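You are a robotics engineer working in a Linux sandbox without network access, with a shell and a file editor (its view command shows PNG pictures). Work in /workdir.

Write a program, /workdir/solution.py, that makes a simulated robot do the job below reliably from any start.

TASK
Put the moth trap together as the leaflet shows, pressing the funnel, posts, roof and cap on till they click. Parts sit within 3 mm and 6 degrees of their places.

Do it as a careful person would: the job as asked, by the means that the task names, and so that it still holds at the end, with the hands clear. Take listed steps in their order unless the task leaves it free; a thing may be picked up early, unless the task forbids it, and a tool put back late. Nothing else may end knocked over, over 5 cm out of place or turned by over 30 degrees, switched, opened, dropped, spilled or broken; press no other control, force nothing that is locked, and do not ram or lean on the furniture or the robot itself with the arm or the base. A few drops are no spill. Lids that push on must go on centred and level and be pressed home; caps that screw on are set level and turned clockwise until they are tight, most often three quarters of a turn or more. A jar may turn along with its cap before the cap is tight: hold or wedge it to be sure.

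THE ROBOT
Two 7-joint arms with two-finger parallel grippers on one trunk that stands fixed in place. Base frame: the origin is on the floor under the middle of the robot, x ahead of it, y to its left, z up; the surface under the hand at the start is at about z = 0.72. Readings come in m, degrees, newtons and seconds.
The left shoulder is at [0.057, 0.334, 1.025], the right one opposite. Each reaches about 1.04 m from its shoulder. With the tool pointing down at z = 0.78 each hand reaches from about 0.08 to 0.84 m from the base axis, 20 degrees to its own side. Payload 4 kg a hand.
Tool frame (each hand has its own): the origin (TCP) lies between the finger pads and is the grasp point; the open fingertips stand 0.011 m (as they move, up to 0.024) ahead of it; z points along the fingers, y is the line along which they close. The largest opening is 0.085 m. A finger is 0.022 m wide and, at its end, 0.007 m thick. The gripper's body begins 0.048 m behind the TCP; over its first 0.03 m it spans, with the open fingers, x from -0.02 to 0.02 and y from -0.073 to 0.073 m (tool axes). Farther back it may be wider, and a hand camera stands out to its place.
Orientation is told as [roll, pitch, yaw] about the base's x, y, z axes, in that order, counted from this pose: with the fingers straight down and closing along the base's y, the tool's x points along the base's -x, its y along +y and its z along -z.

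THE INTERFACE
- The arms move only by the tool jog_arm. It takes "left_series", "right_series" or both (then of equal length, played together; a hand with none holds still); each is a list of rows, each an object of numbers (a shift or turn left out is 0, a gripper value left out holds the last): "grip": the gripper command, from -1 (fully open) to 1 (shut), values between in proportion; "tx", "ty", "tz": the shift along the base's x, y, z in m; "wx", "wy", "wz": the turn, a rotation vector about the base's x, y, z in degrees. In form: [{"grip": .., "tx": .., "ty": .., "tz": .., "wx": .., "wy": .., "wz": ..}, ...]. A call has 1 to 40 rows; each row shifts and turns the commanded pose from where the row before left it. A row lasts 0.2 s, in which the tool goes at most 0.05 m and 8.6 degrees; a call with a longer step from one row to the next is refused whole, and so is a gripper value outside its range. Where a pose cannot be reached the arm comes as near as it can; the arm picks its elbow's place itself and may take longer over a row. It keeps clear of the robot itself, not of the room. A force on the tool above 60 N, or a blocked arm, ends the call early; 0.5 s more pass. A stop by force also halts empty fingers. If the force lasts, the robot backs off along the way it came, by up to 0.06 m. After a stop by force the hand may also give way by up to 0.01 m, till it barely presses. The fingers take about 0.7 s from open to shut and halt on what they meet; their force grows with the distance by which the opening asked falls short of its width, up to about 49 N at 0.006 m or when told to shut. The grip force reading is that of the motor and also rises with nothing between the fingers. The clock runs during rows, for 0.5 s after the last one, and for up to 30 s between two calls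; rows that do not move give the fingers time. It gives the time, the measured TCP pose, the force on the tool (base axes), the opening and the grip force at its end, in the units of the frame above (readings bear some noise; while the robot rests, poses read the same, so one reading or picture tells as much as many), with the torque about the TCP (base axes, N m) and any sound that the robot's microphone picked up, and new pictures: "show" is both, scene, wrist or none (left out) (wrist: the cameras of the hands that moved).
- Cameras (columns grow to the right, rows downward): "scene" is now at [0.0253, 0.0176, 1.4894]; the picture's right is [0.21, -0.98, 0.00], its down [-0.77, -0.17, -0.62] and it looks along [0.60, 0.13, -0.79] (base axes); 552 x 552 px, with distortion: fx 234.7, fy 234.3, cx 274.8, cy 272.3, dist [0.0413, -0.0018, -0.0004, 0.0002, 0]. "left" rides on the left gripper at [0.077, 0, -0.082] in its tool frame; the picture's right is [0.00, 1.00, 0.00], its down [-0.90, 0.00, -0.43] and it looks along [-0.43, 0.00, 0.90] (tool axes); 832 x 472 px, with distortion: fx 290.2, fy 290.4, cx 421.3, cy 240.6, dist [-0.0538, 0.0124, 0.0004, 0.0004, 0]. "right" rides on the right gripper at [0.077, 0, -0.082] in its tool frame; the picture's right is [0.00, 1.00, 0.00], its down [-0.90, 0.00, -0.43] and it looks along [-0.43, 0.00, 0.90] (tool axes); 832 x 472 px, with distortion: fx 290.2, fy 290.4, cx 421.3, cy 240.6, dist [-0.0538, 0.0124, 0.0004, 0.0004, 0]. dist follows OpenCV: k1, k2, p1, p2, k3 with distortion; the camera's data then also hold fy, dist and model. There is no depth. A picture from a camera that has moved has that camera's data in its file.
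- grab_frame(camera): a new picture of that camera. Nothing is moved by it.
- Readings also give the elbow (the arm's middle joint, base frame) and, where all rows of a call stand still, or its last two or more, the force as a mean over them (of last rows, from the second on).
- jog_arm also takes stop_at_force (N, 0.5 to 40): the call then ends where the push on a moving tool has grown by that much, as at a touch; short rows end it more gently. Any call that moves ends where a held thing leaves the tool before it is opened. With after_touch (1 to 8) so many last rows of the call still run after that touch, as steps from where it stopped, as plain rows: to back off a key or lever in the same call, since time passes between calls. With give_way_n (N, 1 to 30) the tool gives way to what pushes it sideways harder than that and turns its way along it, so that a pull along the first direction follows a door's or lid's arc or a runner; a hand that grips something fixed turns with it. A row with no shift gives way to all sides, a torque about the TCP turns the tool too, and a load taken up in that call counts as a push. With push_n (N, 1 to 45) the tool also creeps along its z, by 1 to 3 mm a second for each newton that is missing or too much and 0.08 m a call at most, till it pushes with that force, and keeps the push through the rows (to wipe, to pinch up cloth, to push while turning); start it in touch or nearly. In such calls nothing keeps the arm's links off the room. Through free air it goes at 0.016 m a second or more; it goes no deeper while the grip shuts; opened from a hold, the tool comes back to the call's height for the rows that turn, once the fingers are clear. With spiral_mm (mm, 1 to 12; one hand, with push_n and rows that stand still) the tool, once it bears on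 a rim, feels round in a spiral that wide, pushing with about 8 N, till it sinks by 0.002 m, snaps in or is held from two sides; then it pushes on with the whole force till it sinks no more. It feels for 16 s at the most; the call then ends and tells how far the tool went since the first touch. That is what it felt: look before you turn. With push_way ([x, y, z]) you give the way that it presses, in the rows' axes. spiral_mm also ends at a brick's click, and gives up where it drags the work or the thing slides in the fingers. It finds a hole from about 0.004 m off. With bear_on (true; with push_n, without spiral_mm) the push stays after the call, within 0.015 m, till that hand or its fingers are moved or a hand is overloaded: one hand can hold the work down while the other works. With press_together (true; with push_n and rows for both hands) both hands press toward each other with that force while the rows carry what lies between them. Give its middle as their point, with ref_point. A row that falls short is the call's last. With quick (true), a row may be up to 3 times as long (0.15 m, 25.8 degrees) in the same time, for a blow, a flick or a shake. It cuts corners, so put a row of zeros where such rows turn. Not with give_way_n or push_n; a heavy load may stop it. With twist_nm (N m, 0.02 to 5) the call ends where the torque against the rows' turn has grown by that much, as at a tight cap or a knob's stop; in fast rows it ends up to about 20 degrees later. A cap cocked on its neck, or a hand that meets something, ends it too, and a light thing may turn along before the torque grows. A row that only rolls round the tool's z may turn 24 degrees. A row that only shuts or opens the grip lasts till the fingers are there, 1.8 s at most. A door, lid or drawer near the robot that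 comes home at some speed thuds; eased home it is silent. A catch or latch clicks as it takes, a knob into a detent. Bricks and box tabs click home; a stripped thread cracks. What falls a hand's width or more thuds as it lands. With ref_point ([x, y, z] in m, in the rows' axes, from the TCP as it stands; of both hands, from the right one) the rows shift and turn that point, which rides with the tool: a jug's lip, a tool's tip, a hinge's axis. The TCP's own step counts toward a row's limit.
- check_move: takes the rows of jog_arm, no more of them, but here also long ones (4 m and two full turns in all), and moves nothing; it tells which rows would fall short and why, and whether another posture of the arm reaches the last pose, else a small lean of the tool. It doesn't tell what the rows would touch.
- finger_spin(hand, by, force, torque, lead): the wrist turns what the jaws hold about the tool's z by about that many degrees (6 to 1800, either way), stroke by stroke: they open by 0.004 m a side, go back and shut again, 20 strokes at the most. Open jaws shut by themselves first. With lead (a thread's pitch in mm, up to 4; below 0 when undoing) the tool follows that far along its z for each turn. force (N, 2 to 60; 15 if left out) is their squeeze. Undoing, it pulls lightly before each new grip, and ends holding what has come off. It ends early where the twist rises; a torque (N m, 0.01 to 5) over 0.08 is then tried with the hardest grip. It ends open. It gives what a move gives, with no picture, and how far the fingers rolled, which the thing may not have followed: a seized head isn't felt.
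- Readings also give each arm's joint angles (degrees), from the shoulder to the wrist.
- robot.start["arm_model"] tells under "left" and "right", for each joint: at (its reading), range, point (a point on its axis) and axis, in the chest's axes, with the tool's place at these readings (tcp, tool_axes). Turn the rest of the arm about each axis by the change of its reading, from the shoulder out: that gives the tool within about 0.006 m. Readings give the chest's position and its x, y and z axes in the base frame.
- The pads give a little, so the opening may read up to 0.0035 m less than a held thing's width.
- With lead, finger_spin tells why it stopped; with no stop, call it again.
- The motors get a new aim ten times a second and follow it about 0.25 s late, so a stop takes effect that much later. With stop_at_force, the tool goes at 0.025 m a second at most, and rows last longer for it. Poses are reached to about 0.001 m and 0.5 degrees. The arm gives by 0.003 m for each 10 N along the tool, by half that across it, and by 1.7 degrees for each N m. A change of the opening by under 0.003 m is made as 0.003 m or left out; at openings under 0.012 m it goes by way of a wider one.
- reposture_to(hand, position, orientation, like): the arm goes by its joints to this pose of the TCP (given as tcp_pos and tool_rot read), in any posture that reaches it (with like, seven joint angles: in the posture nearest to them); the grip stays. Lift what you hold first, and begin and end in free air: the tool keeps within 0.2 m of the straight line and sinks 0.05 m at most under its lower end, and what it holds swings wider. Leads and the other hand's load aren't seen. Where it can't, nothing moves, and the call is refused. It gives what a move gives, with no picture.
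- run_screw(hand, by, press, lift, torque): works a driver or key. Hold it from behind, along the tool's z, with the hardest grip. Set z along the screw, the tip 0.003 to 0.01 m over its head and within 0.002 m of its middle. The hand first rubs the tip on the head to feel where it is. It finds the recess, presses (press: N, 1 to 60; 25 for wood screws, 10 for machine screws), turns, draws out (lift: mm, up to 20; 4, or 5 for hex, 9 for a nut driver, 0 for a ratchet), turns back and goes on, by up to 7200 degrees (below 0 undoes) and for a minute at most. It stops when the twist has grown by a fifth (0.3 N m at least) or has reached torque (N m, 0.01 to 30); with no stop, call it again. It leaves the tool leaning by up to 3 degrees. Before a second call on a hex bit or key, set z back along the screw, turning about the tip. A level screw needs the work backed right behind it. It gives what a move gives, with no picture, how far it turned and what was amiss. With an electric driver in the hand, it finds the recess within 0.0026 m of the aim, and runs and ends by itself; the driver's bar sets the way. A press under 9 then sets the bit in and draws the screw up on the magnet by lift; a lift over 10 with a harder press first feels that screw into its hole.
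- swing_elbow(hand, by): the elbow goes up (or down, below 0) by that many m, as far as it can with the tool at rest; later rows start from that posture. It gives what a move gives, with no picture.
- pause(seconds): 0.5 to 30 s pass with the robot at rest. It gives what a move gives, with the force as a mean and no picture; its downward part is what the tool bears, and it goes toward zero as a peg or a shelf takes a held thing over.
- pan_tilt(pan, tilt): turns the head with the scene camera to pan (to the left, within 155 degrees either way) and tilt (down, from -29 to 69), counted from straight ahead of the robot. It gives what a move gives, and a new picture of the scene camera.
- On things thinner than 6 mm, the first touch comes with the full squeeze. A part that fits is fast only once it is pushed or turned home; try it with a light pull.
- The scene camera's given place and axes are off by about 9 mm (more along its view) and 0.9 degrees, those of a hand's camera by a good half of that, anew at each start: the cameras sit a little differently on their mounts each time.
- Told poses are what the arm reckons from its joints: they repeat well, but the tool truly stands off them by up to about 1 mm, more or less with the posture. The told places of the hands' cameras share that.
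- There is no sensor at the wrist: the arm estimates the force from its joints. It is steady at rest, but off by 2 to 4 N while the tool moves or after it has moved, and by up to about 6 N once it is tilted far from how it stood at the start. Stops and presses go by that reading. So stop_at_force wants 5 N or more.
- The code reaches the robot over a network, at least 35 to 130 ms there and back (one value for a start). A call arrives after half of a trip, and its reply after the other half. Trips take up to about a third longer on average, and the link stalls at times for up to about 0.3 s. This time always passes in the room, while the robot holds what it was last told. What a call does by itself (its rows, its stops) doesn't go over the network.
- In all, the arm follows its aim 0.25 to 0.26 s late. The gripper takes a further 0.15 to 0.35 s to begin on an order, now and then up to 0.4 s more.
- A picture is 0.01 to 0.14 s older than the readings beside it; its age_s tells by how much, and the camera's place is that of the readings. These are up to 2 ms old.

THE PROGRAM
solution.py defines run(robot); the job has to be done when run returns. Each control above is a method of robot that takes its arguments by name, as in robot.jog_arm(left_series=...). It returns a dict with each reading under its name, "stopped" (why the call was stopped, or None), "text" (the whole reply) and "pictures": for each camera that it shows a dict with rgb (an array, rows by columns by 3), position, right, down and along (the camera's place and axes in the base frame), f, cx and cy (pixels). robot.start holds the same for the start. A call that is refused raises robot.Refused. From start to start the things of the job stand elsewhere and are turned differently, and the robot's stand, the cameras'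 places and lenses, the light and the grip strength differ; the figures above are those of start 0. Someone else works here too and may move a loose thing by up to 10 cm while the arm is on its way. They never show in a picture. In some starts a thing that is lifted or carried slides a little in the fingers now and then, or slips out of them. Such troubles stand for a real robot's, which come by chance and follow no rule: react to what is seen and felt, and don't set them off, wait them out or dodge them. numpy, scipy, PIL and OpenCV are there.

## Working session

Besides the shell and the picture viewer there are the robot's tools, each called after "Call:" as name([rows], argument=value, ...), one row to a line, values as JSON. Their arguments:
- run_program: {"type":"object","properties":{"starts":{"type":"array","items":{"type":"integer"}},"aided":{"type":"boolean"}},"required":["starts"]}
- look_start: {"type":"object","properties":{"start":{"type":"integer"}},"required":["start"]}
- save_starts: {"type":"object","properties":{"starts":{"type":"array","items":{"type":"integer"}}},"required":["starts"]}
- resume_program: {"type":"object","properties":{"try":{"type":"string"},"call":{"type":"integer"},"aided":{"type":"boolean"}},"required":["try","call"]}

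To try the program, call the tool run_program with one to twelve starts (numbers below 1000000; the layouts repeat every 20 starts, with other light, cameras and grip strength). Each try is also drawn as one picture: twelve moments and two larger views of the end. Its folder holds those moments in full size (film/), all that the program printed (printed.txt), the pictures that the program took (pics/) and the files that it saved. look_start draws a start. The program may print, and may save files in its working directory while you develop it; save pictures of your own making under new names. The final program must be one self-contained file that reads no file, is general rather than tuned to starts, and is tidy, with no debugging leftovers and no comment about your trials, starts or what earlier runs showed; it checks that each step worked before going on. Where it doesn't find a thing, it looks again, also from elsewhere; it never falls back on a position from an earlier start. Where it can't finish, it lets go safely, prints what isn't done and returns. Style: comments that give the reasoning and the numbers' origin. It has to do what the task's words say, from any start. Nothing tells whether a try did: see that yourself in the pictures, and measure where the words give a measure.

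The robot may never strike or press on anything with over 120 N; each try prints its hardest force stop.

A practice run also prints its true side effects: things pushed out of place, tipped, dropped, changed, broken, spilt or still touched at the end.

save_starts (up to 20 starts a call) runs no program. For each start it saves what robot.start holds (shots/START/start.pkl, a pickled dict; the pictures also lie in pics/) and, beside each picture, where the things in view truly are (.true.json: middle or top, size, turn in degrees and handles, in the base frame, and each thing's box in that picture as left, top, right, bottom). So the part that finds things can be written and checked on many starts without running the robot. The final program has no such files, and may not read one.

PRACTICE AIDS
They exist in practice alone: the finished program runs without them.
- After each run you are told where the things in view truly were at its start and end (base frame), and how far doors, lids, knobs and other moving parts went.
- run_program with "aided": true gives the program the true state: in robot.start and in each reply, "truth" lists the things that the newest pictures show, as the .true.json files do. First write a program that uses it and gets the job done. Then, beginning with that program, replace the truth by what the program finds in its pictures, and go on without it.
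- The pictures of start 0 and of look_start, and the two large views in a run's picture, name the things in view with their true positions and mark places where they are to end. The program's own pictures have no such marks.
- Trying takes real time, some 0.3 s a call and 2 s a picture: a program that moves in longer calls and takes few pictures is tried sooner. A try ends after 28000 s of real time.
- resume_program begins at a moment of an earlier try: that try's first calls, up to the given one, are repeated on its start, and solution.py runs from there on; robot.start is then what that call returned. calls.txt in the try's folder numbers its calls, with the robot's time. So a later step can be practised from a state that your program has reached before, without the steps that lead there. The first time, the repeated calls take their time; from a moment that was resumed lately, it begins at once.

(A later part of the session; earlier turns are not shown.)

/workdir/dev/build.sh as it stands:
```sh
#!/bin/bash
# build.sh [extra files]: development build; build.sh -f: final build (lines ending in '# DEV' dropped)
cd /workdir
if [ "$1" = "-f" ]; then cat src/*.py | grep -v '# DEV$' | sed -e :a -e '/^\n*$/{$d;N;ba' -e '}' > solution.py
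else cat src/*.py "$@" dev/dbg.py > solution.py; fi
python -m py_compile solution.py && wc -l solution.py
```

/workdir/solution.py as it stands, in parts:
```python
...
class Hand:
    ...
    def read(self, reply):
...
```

Call:
run_program(starts=[144,145,146,147,148,149,150,151,152,153,154,155])

```text
start 144: the program ran to its end; ended at 502 s after 307 calls; force stops 0; side effects: none; picture: runs/039_start144/film.png
truly, at the start (base frame, m): trap bucket middle [0.693, 0.06, 0.77], turned -173.0 degrees; lure cage middle [0.772, 0.485, 0.756], turned -168.0 degrees; trap funnel middle [0.688, 0.257, 0.754], turned 3.0 degrees; trap post middle [0.647, -0.085, 0.758], turned -106.0 degrees; trap post middle [0.634, -0.133, 0.758], turned -106.0 degrees; trap post middle [0.621, -0.181, 0.758], turned -106.0 degrees; trap roof middle [0.879, -0.245, 0.733], turned 6.0 degrees; cage cap middle [0.585, 0.451, 0.728], turned -155.0 degrees; post rack middle [0.634, -0.133, 0.73], turned -106.0 degrees; cage stand middle [0.69, 0.48, 0.733], turned -90.0 degrees
truly, at the end (base frame, m): trap bucket middle [0.469, -0.001, 0.77], turned 165.0 degrees; lure cage middle [0.469, -0.001, 0.924], turned 84.0 degrees; trap funnel middle [0.469, -0.001, 0.845], turned -65.0 degrees; trap post middle [0.421, 0.033, 0.897], turned -95.0 degrees; trap post middle [0.523, 0.024, 0.897], turned -81.0 degrees; trap post middle [0.464, -0.06, 0.897], turned -81.0 degrees; trap roof middle [0.469, -0.001, 0.928], turned 55.0 degrees; cage cap middle [0.469, -0.001, 0.962], turned 155.0 degrees; cage stand middle [0.69, 0.48, 0.733], turned -90.0 degrees
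bucket: it is not where it was
The moth trap is put together.
calls 308 cpu 71

start 145: the program ran to its end; ended at 417 s after 268 calls; force stops 0; side effects: none; picture: runs/039_start145/film.png
truly, at the start (base frame, m): trap bucket middle [0.586, -0.123, 0.77], turned 94.0 degrees; lure cage middle [0.734, 0.29, 0.756], turned -145.0 degrees; trap funnel middle [0.586, 0.128, 0.754], turned -88.0 degrees; trap post middle [0.416, -0.172, 0.758], turned -112.0 degrees; trap post middle [0.397, -0.218, 0.758], turned -112.0 degrees; trap post middle [0.379, -0.265, 0.758], turned -112.0 degrees; trap roof middle [0.643, -0.424, 0.733], turned -172.0 degrees; cage cap middle [0.368, -0.013, 0.728], turned -2.0 degrees; post rack middle [0.397, -0.218, 0.73], turned -112.0 degrees; cage stand middle [0.54, 0.28, 0.733], turned -90.0 degrees
truly, at the end (base frame, m): trap bucket middle [0.379, 0.129, 0.77], turned 113.0 degrees; lure cage middle [0.379, 0.128, 0.924], turned -143.0 degrees; trap funnel middle [0.379, 0.129, 0.845], turned -55.0 degrees; trap post middle [0.326, 0.154, 0.897], turned -62.0 degrees; trap post middle [0.384, 0.07, 0.897], turned -78.0 degrees; trap roof middle [0.379, 0.129, 0.928], turned -55.0 degrees; cage cap middle [0.379, 0.128, 0.962], turned -12.0 degrees; cage stand middle [0.54, 0.28, 0.733], turned -90.0 degrees; post rack middle [0.397, -0.218, 0.73], turned -112.0 degrees
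The moth trap is put together.
calls 269 cpu 37

start 146: the program ran to its end; ended at 612 s after 342 calls; force stops 0; side effects: none; picture: runs/039_start146/film.png
truly, at the start (base frame, m): trap bucket middle [0.499, 0.044, 0.77], turned 96.0 degrees; lure cage middle [0.647, 0.3, 0.756], turned -156.0 degrees; trap funnel middle [0.424, 0.302, 0.754], turned 163.0 degrees; trap post middle [0.58, -0.086, 0.758], turned -85.0 degrees; trap post middle [0.584, -0.136, 0.758], turned -85.0 degrees; trap post middle [0.589, -0.186, 0.758], turned -85.0 degrees; trap roof middle [0.842, -0.191, 0.733], turned 177.0 degrees; cage cap middle [0.721, 0.388, 0.728], turned -26.0 degrees; post rack middle [0.584, -0.136, 0.73], turned -85.0 degrees
truly, at the end (base frame, m): trap bucket middle [0.498, 0.042, 0.77], turned 96.0 degrees; lure cage middle [0.499, 0.041, 0.924], turned 169.0 degrees; trap funnel middle [0.498, 0.042, 0.845], turned 121.0 degrees; trap post middle [0.448, 0.012, 0.897], turned -43.0 degrees; trap post middle [0.55, 0.013, 0.897], turned -70.0 degrees; trap post middle [0.498, 0.101, 0.897], turned -55.0 degrees; trap roof middle [0.498, 0.042, 0.928], turned -119.0 degrees; cage cap middle [0.499, 0.041, 0.962], turned 116.0 degrees; cage stand middle [0.54, 0.48, 0.733], turned -90.0 degrees
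cap: it slipped out of the fingers
cap: it slipped out of the fingers
The moth trap is put together.
calls 343 cpu 88

start 147: the program ran to its end; ended at 417 s after 260 calls; force stops 0; side effects: none; picture: runs/039_start147/film.png
truly, at the start (base frame, m): trap bucket middle [0.722, 0.054, 0.77], turned 145.0 degrees; lure cage middle [0.74, 0.303, 0.756], turned 128.0 degrees; trap funnel middle [0.445, 0.075, 0.754], turned 50.0 degrees; trap post middle [0.633, -0.3, 0.758], turned -79.0 degrees; trap post middle [0.643, -0.349, 0.758], turned -79.0 degrees; trap post middle [0.653, -0.398, 0.758], turned -79.0 degrees; trap roof middle [0.873, -0.393, 0.733], turned -7.0 degrees; cage cap middle [0.538, 0.317, 0.728], turned -130.0 degrees; post rack middle [0.643, -0.349, 0.73], turned -79.0 degrees; cage stand middle [0.64, 0.33, 0.733], turned -90.0 degrees
truly, at the end (base frame, m): trap bucket middle [0.38, -0.121, 0.77], turned 125.0 degrees; lure cage middle [0.379, -0.121, 0.924], turned 42.0 degrees; trap funnel middle [0.38, -0.121, 0.845], turned 41.0 degrees; trap post middle [0.438, -0.11, 0.897], turned -52.0 degrees; trap post middle [0.341, -0.076, 0.897], turned -38.0 degrees; trap post middle [0.36, -0.177, 0.897], turned -53.0 degrees; trap roof middle [0.38, -0.121, 0.928], turned 41.0 degrees; cage cap middle [0.379, -0.121, 0.962], turned -150.0 degrees; post rack middle [0.643, -0.349, 0.73], turned -79.0 degrees; cage stand middle [0.64, 0.33, 0.733], turned -90.0 degrees
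The moth trap is put together.
calls 261 cpu 35

start 148: the program ran to its end; ended at 412 s after 266 calls; force stops 0; side effects: none; picture: runs/039_start148/film.png
truly, at the start (base frame, m): trap bucket middle [0.606, -0.063, 0.77], turned 14.0 degrees; lure cage middle [0.561, 0.128, 0.756], turned -147.0 degrees; trap funnel middle [0.718, 0.189, 0.754], turned -11.0 degrees; trap post middle [0.605, -0.231, 0.758], turned -94.0 degrees; trap post middle [0.601, -0.281, 0.758], turned -94.0 degrees; trap post middle [0.597, -0.331, 0.758], turned -94.0 degrees; trap roof middle [0.797, -0.309, 0.733], turned -91.0 degrees; cage cap middle [0.558, 0.249, 0.728], turned 143.0 degrees; post rack middle [0.601, -0.281, 0.73], turned -94.0 degrees
truly, at the end (base frame, m): trap bucket middle [0.459, -0.009, 0.77], turned 18.0 degrees; lure cage middle [0.459, -0.01, 0.924], turned 135.0 degrees; trap funnel middle [0.459, -0.009, 0.845], turned -74.0 degrees; trap post middle [0.445, -0.066, 0.897], turned -78.0 degrees; trap post middle [0.417, 0.032, 0.897], turned -48.0 degrees; trap post middle [0.516, 0.007, 0.897], turned -64.0 degrees; trap roof middle [0.459, -0.009, 0.928], turned -74.0 degrees; cage cap middle [0.459, -0.01, 0.962], turned 114.0 degrees; cage stand middle [0.64, 0.38, 0.733], turned -90.0 degrees; post rack middle [0.601, -0.281, 0.73], turned -94.0 degrees
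The moth trap is put together.
calls 267 cpu 36

start 149: the program ran to its end; ended at 430 s after 266 calls; force stops 0; side effects: none; picture: runs/039_start149/film.png
truly, at the start (base frame, m): trap bucket middle [0.701, 0.124, 0.77], turned 30.0 degrees; lure cage middle [0.521, 0.28, 0.756], turned -170.0 degrees; trap funnel middle [0.735, 0.345, 0.754], turned 10.0 degrees; trap post middle [0.556, -0.079, 0.758], turned -112.0 degrees; trap post middle [0.537, -0.126, 0.758], turned -112.0 degrees; trap post middle [0.518, -0.172, 0.758], turned -112.0 degrees; trap roof middle [0.725, -0.197, 0.733], turned 148.0 degrees; cage cap middle [0.775, 0.485, 0.728], turned -119.0 degrees; cage stand middle [0.59, 0.48, 0.733], turned -90.0 degrees; post rack middle [0.537, -0.126, 0.73], turned -112.0 degrees
truly, at the end (base frame, m): trap bucket middle [0.428, 0.039, 0.77], turned 8.0 degrees; lure cage middle [0.428, 0.038, 0.924], turned 157.0 degrees; trap funnel middle [0.428, 0.039, 0.845], turned -64.0 degrees; trap post middle [0.379, 0.072, 0.897], turned -55.0 degrees; trap post middle [0.423, -0.02, 0.897], turned -87.0 degrees; trap post middle [0.481, 0.064, 0.897], turned -89.0 degrees; trap roof middle [0.428, 0.039, 0.928], turned 176.0 degrees; cage cap middle [0.428, 0.038, 0.962], turned 132.0 degrees; cage stand middle [0.59, 0.48, 0.733], turned -90.0 degrees
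The moth trap is put together.
calls 267 cpu 36

start 150: the program ran to its end; ended at 444 s after 276 calls; force stops 0; side effects: none; picture: runs/039_start150/film.png
truly, at the start (base frame, m): trap bucket middle [0.613, -0.169, 0.77], turned -8.0 degrees; lure cage middle [0.844, 0.338, 0.756], turned 100.0 degrees; trap funnel middle [0.686, 0.153, 0.754], turned 4.0 degrees; trap post middle [0.517, -0.291, 0.758], turned -91.0 degrees; trap post middle [0.516, -0.341, 0.758], turned -91.0 degrees; trap post middle [0.515, -0.391, 0.758], turned -91.0 degrees; trap roof middle [0.704, -0.427, 0.733], turned -129.0 degrees; cage cap middle [0.653, -0.018, 0.728], turned 92.0 degrees; post rack middle [0.516, -0.341, 0.73], turned -91.0 degrees
truly, at the end (base frame, m): trap bucket middle [0.46, -0.01, 0.77], turned 13.0 degrees; lure cage middle [0.46, -0.011, 0.924], turned 3.0 degrees; trap funnel middle [0.46, -0.01, 0.845], turned -71.0 degrees; trap post middle [0.449, -0.068, 0.897], turned -56.0 degrees; trap roof middle [0.46, -0.01, 0.928], turned -70.0 degrees; cage cap middle [0.46, -0.011, 0.962], turned 127.0 degrees; post rack middle [0.516, -0.341, 0.73], turned -91.0 degrees; cage stand middle [0.64, 0.28, 0.733], turned -90.0 degrees
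The moth trap is put together.
calls 277 cpu 37

start 151: the program ran to its end; ended at 495 s after 291 calls; force stops 0; side effects: none; picture: runs/039_start151/film.png
truly, at the start (base frame, m): trap bucket middle [0.669, 0.081, 0.77], turned -70.0 degrees; lure cage middle [0.53, 0.107, 0.756], turned -121.0 degrees; trap funnel middle [0.384, 0.147, 0.754], turned 167.0 degrees; trap post middle [0.443, -0.073, 0.758], turned -81.0 degrees; trap post middle [0.451, -0.123, 0.758], turned -81.0 degrees; trap post middle [0.459, -0.172, 0.758], turned -81.0 degrees; trap roof middle [0.638, -0.164, 0.733], turned 34.0 degrees; cage cap middle [0.806, 0.467, 0.728], turned 38.0 degrees; post rack middle [0.451, -0.123, 0.73], turned -81.0 degrees; cage stand middle [0.59, 0.38, 0.733], turned -90.0 degrees
truly, at the end (base frame, m): trap bucket middle [0.379, 0.09, 0.77], turned -70.0 degrees; lure cage middle [0.379, 0.09, 0.924], turned -101.0 degrees; trap funnel middle [0.379, 0.09, 0.845], turned 59.0 degrees; trap post middle [0.378, 0.031, 0.897], turned -66.0 degrees; trap post middle [0.328, 0.12, 0.897], turned -37.0 degrees; trap roof middle [0.379, 0.09, 0.928], turned 59.0 degrees; cage cap middle [0.379, 0.09, 0.962], turned 38.0 degrees; cage stand middle [0.59, 0.38, 0.733], turned -90.0 degrees
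funnel: it is not where it was
The moth trap is put together.
calls 292 cpu 74

start 152: the program ran to its end; ended at 477 s after 279 calls; force stops 0; side effects: none; picture: runs/039_start152/film.png
truly, at the start (base frame, m): trap bucket middle [0.555, -0.085, 0.77], turned 32.0 degrees; lure cage middle [0.419, 0.316, 0.756], turned -82.0 degrees; trap funnel middle [0.445, 0.131, 0.754], turned -72.0 degrees; trap post middle [0.53, -0.267, 0.758], turned -113.0 degrees; trap post middle [0.51, -0.313, 0.758], turned -113.0 degrees; trap post middle [0.491, -0.359, 0.758], turned -113.0 degrees; trap roof middle [0.701, -0.398, 0.733], turned 4.0 degrees; cage cap middle [0.649, 0.313, 0.728], turned 75.0 degrees; post rack middle [0.51, -0.313, 0.73], turned -113.0 degrees; cage stand middle [0.54, 0.28, 0.733], turned -90.0 degrees; leaflet middle [0.878, -0.001, 0.853], turned -81.0 degrees
truly, at the end (base frame, m): trap bucket middle [0.386, -0.083, 0.77], turned 30.0 degrees; lure cage middle [0.386, -0.084, 0.924], turned -122.0 degrees; trap funnel middle [0.386, -0.083, 0.845], turned -105.0 degrees; trap post middle [0.371, -0.026, 0.897], turned -84.0 degrees; trap post middle [0.443, -0.098, 0.897], turned -83.0 degrees; trap post middle [0.345, -0.125, 0.897], turned -82.0 degrees; trap roof middle [0.386, -0.083, 0.928], turned 15.0 degrees; cage cap middle [0.386, -0.084, 0.962], turned 30.0 degrees; post rack middle [0.51, -0.313, 0.73], turned -113.0 degrees; cage stand middle [0.54, 0.28, 0.733], turned -90.0 degrees
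funnel: it is not where it was
The moth trap is put together.
calls 280 cpu 72

start 153: the program ran to its end; ended at 404 s after 257 calls; force stops 0; side effects: none; picture: runs/039_start153/film.png
truly, at the start (base frame, m): trap bucket middle [0.574, -0.082, 0.77], turned 132.0 degrees; lure cage middle [0.761, 0.297, 0.756], turned 155.0 degrees; trap funnel middle [0.596, 0.153, 0.754], turned -96.0 degrees; trap post middle [0.485, -0.294, 0.758], turned -113.0 degrees; trap post middle [0.466, -0.34, 0.758], turned -113.0 degrees; trap post middle [0.446, -0.386, 0.758], turned -113.0 degrees; trap roof middle [0.639, -0.316, 0.733], turned 4.0 degrees; cage cap middle [0.471, 0.297, 0.728], turned 0.0 degrees; post rack middle [0.466, -0.34, 0.73], turned -113.0 degrees; cage stand middle [0.54, 0.28, 0.733], turned -90.0 degrees
truly, at the end (base frame, m): trap bucket middle [0.447, -0.021, 0.77], turned 132.0 degrees; lure cage middle [0.447, -0.022, 0.924], turned 69.0 degrees; trap funnel middle [0.447, -0.021, 0.845], turned -75.0 degrees; trap post middle [0.433, -0.078, 0.897], turned -81.0 degrees; trap post middle [0.504, -0.005, 0.897], turned -82.0 degrees; trap post middle [0.406, 0.021, 0.897], turned -53.0 degrees; trap roof middle [0.447, -0.021, 0.928], turned 46.0 degrees; cage cap middle [0.447, -0.022, 0.962], turned -119.0 degrees; post rack middle [0.465, -0.34, 0.73], turned -113.0 degrees; cage stand middle [0.54, 0.28, 0.733], turned -90.0 degrees
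The moth trap is put together.
calls 258 cpu 37

start 154: the program ran to its end; ended at 391 s after 261 calls; force stops 0; side effects: none; picture: runs/039_start154/film.png
truly, at the start (base frame, m): trap bucket middle [0.397, -0.126, 0.77], turned -77.0 degrees; lure cage middle [0.519, 0.035, 0.756], turned 132.0 degrees; trap funnel middle [0.658, 0.019, 0.754], turned 111.0 degrees; trap post middle [0.467, -0.299, 0.758], turned -100.0 degrees; trap post middle [0.459, -0.348, 0.758], turned -100.0 degrees; trap post middle [0.45, -0.398, 0.758], turned -100.0 degrees; trap roof middle [0.675, -0.198, 0.733], turned -90.0 degrees; cage cap middle [0.337, 0.179, 0.728], turned -139.0 degrees; post rack middle [0.459, -0.348, 0.73], turned -100.0 degrees; cage stand middle [0.54, 0.28, 0.733], turned -90.0 degrees
truly, at the end (base frame, m): trap bucket middle [0.398, -0.125, 0.77], turned -76.0 degrees; lure cage middle [0.398, -0.125, 0.924], turned 137.0 degrees; trap funnel middle [0.398, -0.125, 0.845], turned 121.0 degrees; trap roof middle [0.398, -0.125, 0.928], turned -118.0 degrees; cage cap middle [0.398, -0.125, 0.962], turned -168.0 degrees; post rack middle [0.458, -0.348, 0.73], turned -100.0 degrees; cage stand middle [0.54, 0.28, 0.733], turned -90.0 degrees
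The moth trap is put together.
calls 262 cpu 36

start 155: the program ran to its end; ended at 420 s after 265 calls; force stops 0; side effects: none; picture: runs/039_start155/film.png
truly, at the start (base frame, m): trap bucket middle [0.695, -0.089, 0.77], turned -107.0 degrees; lure cage middle [0.681, 0.442, 0.756], turned -54.0 degrees; trap funnel middle [0.552, 0.118, 0.754], turned -79.0 degrees; trap post middle [0.489, -0.182, 0.758], turned -61.0 degrees; trap post middle [0.513, -0.225, 0.758], turned -61.0 degrees; trap post middle [0.537, -0.269, 0.758], turned -61.0 degrees; trap roof middle [0.752, -0.357, 0.733], turned -80.0 degrees; cage cap middle [0.832, 0.041, 0.728], turned -142.0 degrees; post rack middle [0.513, -0.225, 0.73], turned -61.0 degrees; cage stand middle [0.64, 0.33, 0.733], turned -90.0 degrees
truly, at the end (base frame, m): trap bucket middle [0.393, -0.032, 0.77], turned -88.0 degrees; lure cage middle [0.394, -0.032, 0.924], turned -124.0 degrees; trap funnel middle [0.393, -0.032, 0.845], turned -85.0 degrees; trap post middle [0.369, -0.085, 0.897], turned -26.0 degrees; trap post middle [0.359, 0.016, 0.897], turned -25.0 degrees; trap post middle [0.452, -0.026, 0.897], turned -40.0 degrees; trap roof middle [0.393, -0.032, 0.928], turned -85.0 degrees; cage cap middle [0.394, -0.032, 0.962], turned 162.0 degrees; cage stand middle [0.64, 0.33, 0.733], turned -90.0 degrees; post rack middle [0.513, -0.225, 0.73], turned -61.0 degrees
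The moth trap is put together.
calls 266 cpu 38
```

```bash
cd /workdir; ls -t pics | head -40; ls start0/pics
```

```text
m.png
h.png
m2.png
leaf009.png
leaf007.png
leaf006.png
leaf005.png
leaf003.png
all_scene.png
000_left.json
000_left.png
000_right.json
000_right.png
000_scene.json
000_scene.png
```

View /workdir/runs/039_start146/film.png

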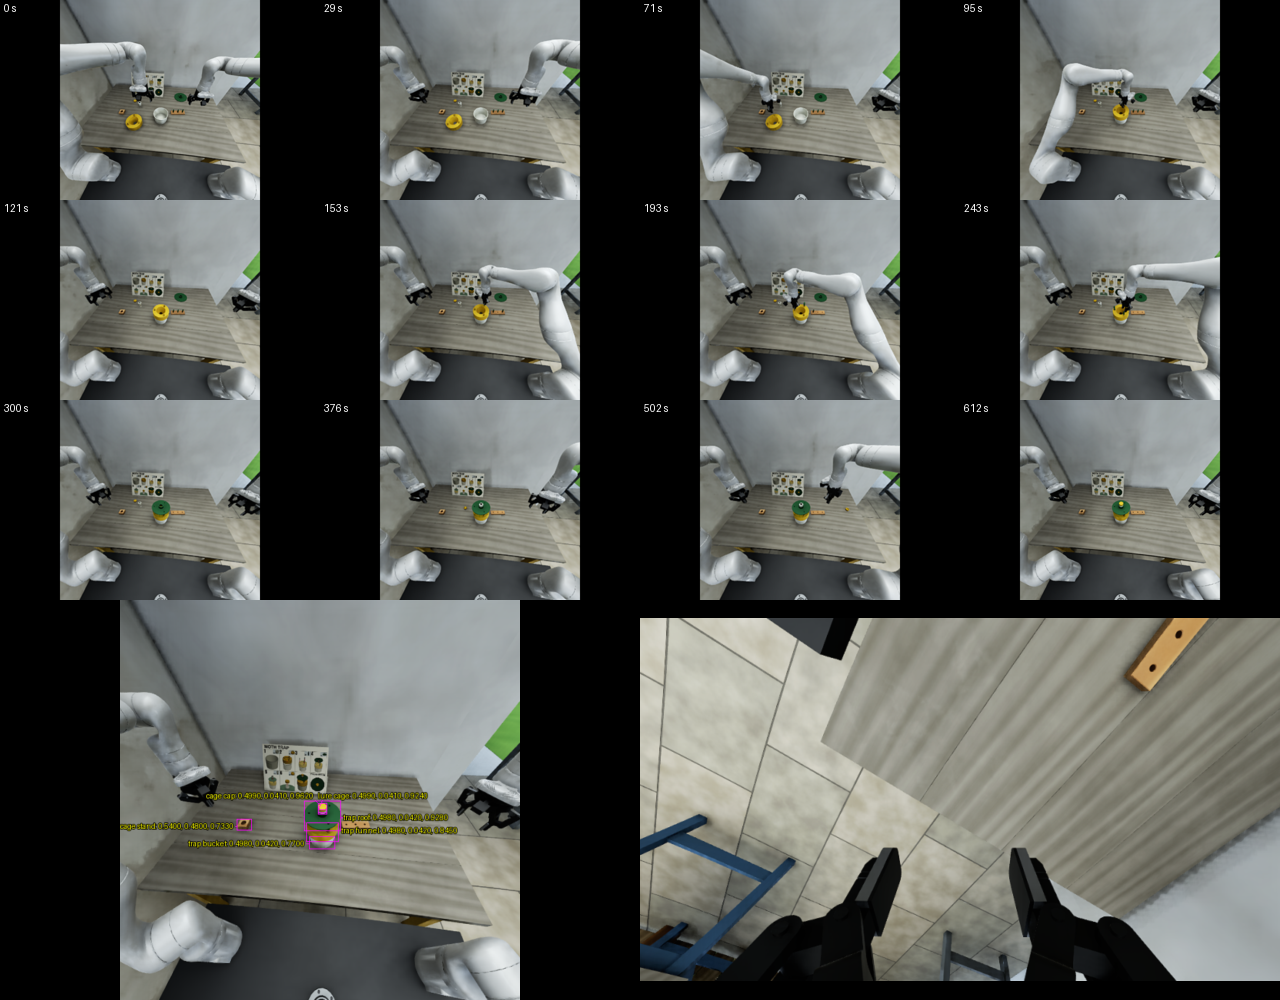

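View /workdir/pics/leaf007.png

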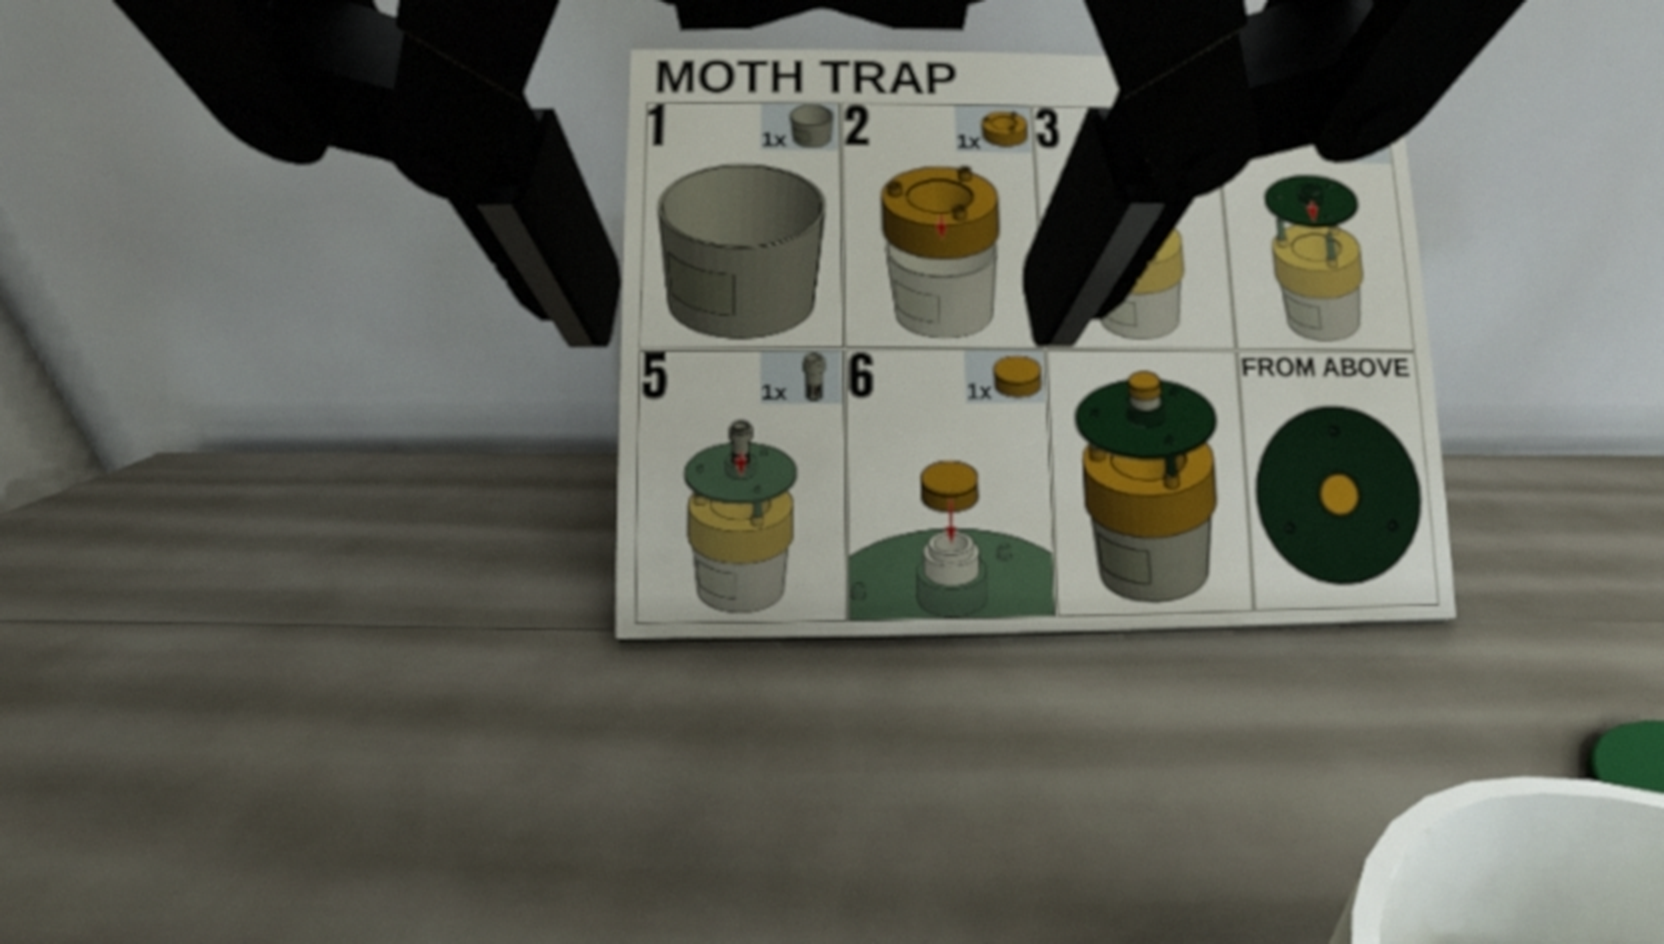

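```bash
cd /workdir && dev/build.sh -f && cp solution.py /tmp/final_preview.py && awk 'length>100{print FILENAME":"FNR": "length}' solution.py | wc -l; awk 'length>100{print FNR": "length": "$0}' solution.py; python -m pyflakes solution.py 2>&1 | head; python - <<'E'
import ast,re,collections
src=open('/workdir/solution.py').read(); t=ast.parse(src)
names=[n.name for n in ast.walk(t) if isinstance(n,(ast.FunctionDef,ast.ClassDef))]
names+=[x.id for n in t.body if isinstance(n,ast.Assign) for tg in n.targets for x in ast.walk(tg) if isinstance(x,ast.Name)]
names+=[a.asname or a.name for n in t.body if isinstance(n,(ast.Import,ast.ImportFrom)) for a in n.names]
names+=[n.attr for n in ast.walk(t) if isinstance(n,ast.Attribute) and isinstance(n.ctx,ast.Store)]
for n in sorted(set(names)):
    if len(re.findall(r'\b'+n+r'\b',src))<2: print('unused?',n)
E
grep -nE "note\(|DEV|LAST|truth|open\(|start [0-9]|trial|run [0-9]" solution.py
```

```text
1650 solution.py
34
133: 107:             for a in np.linspace(0, 2 * np.pi, int(np.clip(6 * abs(radius), 0.04, 0.3) / spacing), False)])
344: 102:         self.colours[(saturation > 0.2) & (hue >= np.where(value < 60, 55, 70)) & (hue < 170)] = GREEN
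345: 105:         self.colours[(saturation > 0.12) & (hue > 110) & (hue < 175) & (value > 100)] = GREEN     # glare
487: 105:             return view.mixes.take(high + start, mode='clip') - view.mixes.take(low + start, mode='clip')
489: 102:         strength = rise(self.mix[some, None]) + np.abs(rise(BRIGHTNESS)) * self.either_way[some, None]
497: 102:         """Pixels that they move for a unit shift along, and a degree's turn about, a frame's axes."""
498: 105:         pull = np.stack([np.sum((self.view.project(self.places + nudge) - self.pixels) * self.normals, 1)
515: 108:                               for column in zip(*[(np.linspace(a, b, n), np.tile(np.subtract(b, a), (n, 1)),
516: 101:                                                    np.tile(way, (n, 1))) for a, b, n, way in lines]))
588: 101:     return score, thing.moved(shift(*view.at_height(view.project(place) + offset, place[2]) - place))
674: 103:     guesses = sorted(((score, view, thing) for view in views for score, thing in sightings(view, rests)
731: 101:         return Thing(shape, shape.about(middle + values[:3] * size, rotation([*values[3:] * 60, 0])))
754: 103:                 thing = free.reversed() if shape.two_way and free.T[2, 2] < 0 else Thing(shape, free.T)
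756: 101:                 # Free to take any pose, it must fit clearly better than one that rests on the table.
804: 105:     if sum(thing.agreement > 0.7 for thing in things) < 2 or min(hand.agreement for hand in hands) < 0.5:
834: 104:             (0.007, 0.015, 0.007), (0.006, 0.028, 0.011), (0.009, 0.046, 0.014), (0.027, 0.049, 0.009))]
879: 102:     wanted = np.minimum(time * time * (3 - 2 * time), 1) * at[-1]       # top speed 1.5 times the mean
909: 102:         self.force = np.array(reply.get(self.side + '_mean force', reply[self.side + '_wrist_force']))
930: 102:         return View(self.listen(self.robot.grab_frame(camera=self.side))['pictures'][self.side], self)
972: 101:         return (max(reach - 0.62, 0) / 0.05) ** 2 + ((roll - 90) / 120) ** 2 + max(30 - roll, 0) / 20
1027: 107:             if norm(off[:2]) < 0.00025 and norm(rotation_vector(goal[:3, :3] @ self.tool[:3, :3].T)) < 0.4:
1120: 102:     costs = [(cost + crowding(tool, spheres, columns) + leaflet_cost(tool, spheres, goal[0, 3]), goal)
1149: 106:     return [np.array([x, y, TABLE]) for x in np.arange(*x_range, 0.01) for y in np.arange(*y_range, 0.01)]
1170: 103:         return ((max(0.07 - room, 0) / 0.015) ** 2 + (max(stretch(hands, spot) - 0.53, 0) / 0.025) ** 2
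1289: 101:         """Bring a thing's pose up to date from a close view; it must still be about where it was."""
1335: 102:         held = shift(*miss[:3, 3] * (1, 0, 1)) @ turn(y=rotation_vector(miss[:3, :3])[1]) @ inv(grasp)
1393: 102:             return min((plan.cost for plan in self.plans(part, [laid], self.seats(part))), default=99)
1438: 101:         """A wide part hides the trap under it. Find a pose beside it that shows most of the trap."""
1448: 101:         """Whatever falls into the funnel is lost in the bucket, so a post goes round the outside."""
1452: 102:             stop = shift(*rotation([0, 0, angle]) @ unit(out) * (FUNNEL.radius + 0.025) - out) @ hover
1514: 102:             # From now on the sockets tell the trap's turn. Pressed at its boss, the funnel would tip.
1515: 101:             self.trap.T = shift(*self.trap.T[:3, 3]) @ turn(z=heading(hand.tool @ hand.held.T[:, 0]))
1531: 102:         options = sorted(((effort(hand, tool, 0.03) + norm(hand.tool[:3, 3] - spot) / 0.3, hand, tool)
1631: 103:             ready = len(self.fitted) > 2 or self.persist('bucket', self.bring_trap_near, not self.trap)
python3.13: No module named pyflakes
597:        trial = Thing(thing.shape, displaced(thing.T, step * amount, pivot))
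599:                    for edges in (Edges(view, trial, others) for view in views))
608:    trial = Thing(thing.shape, T, thing.doubt, thing.pivot)
609:    adjust([trial], [view], (6, 4, 2.5, 2))
610:    return trial.merit
789:    hand, trials = view.hand, []
794:        trials.append((score, hand.mount @ shift(*across, 0)))
795:    hand.mount = max(trials, key=lambda trial: trial[0])[1]
```

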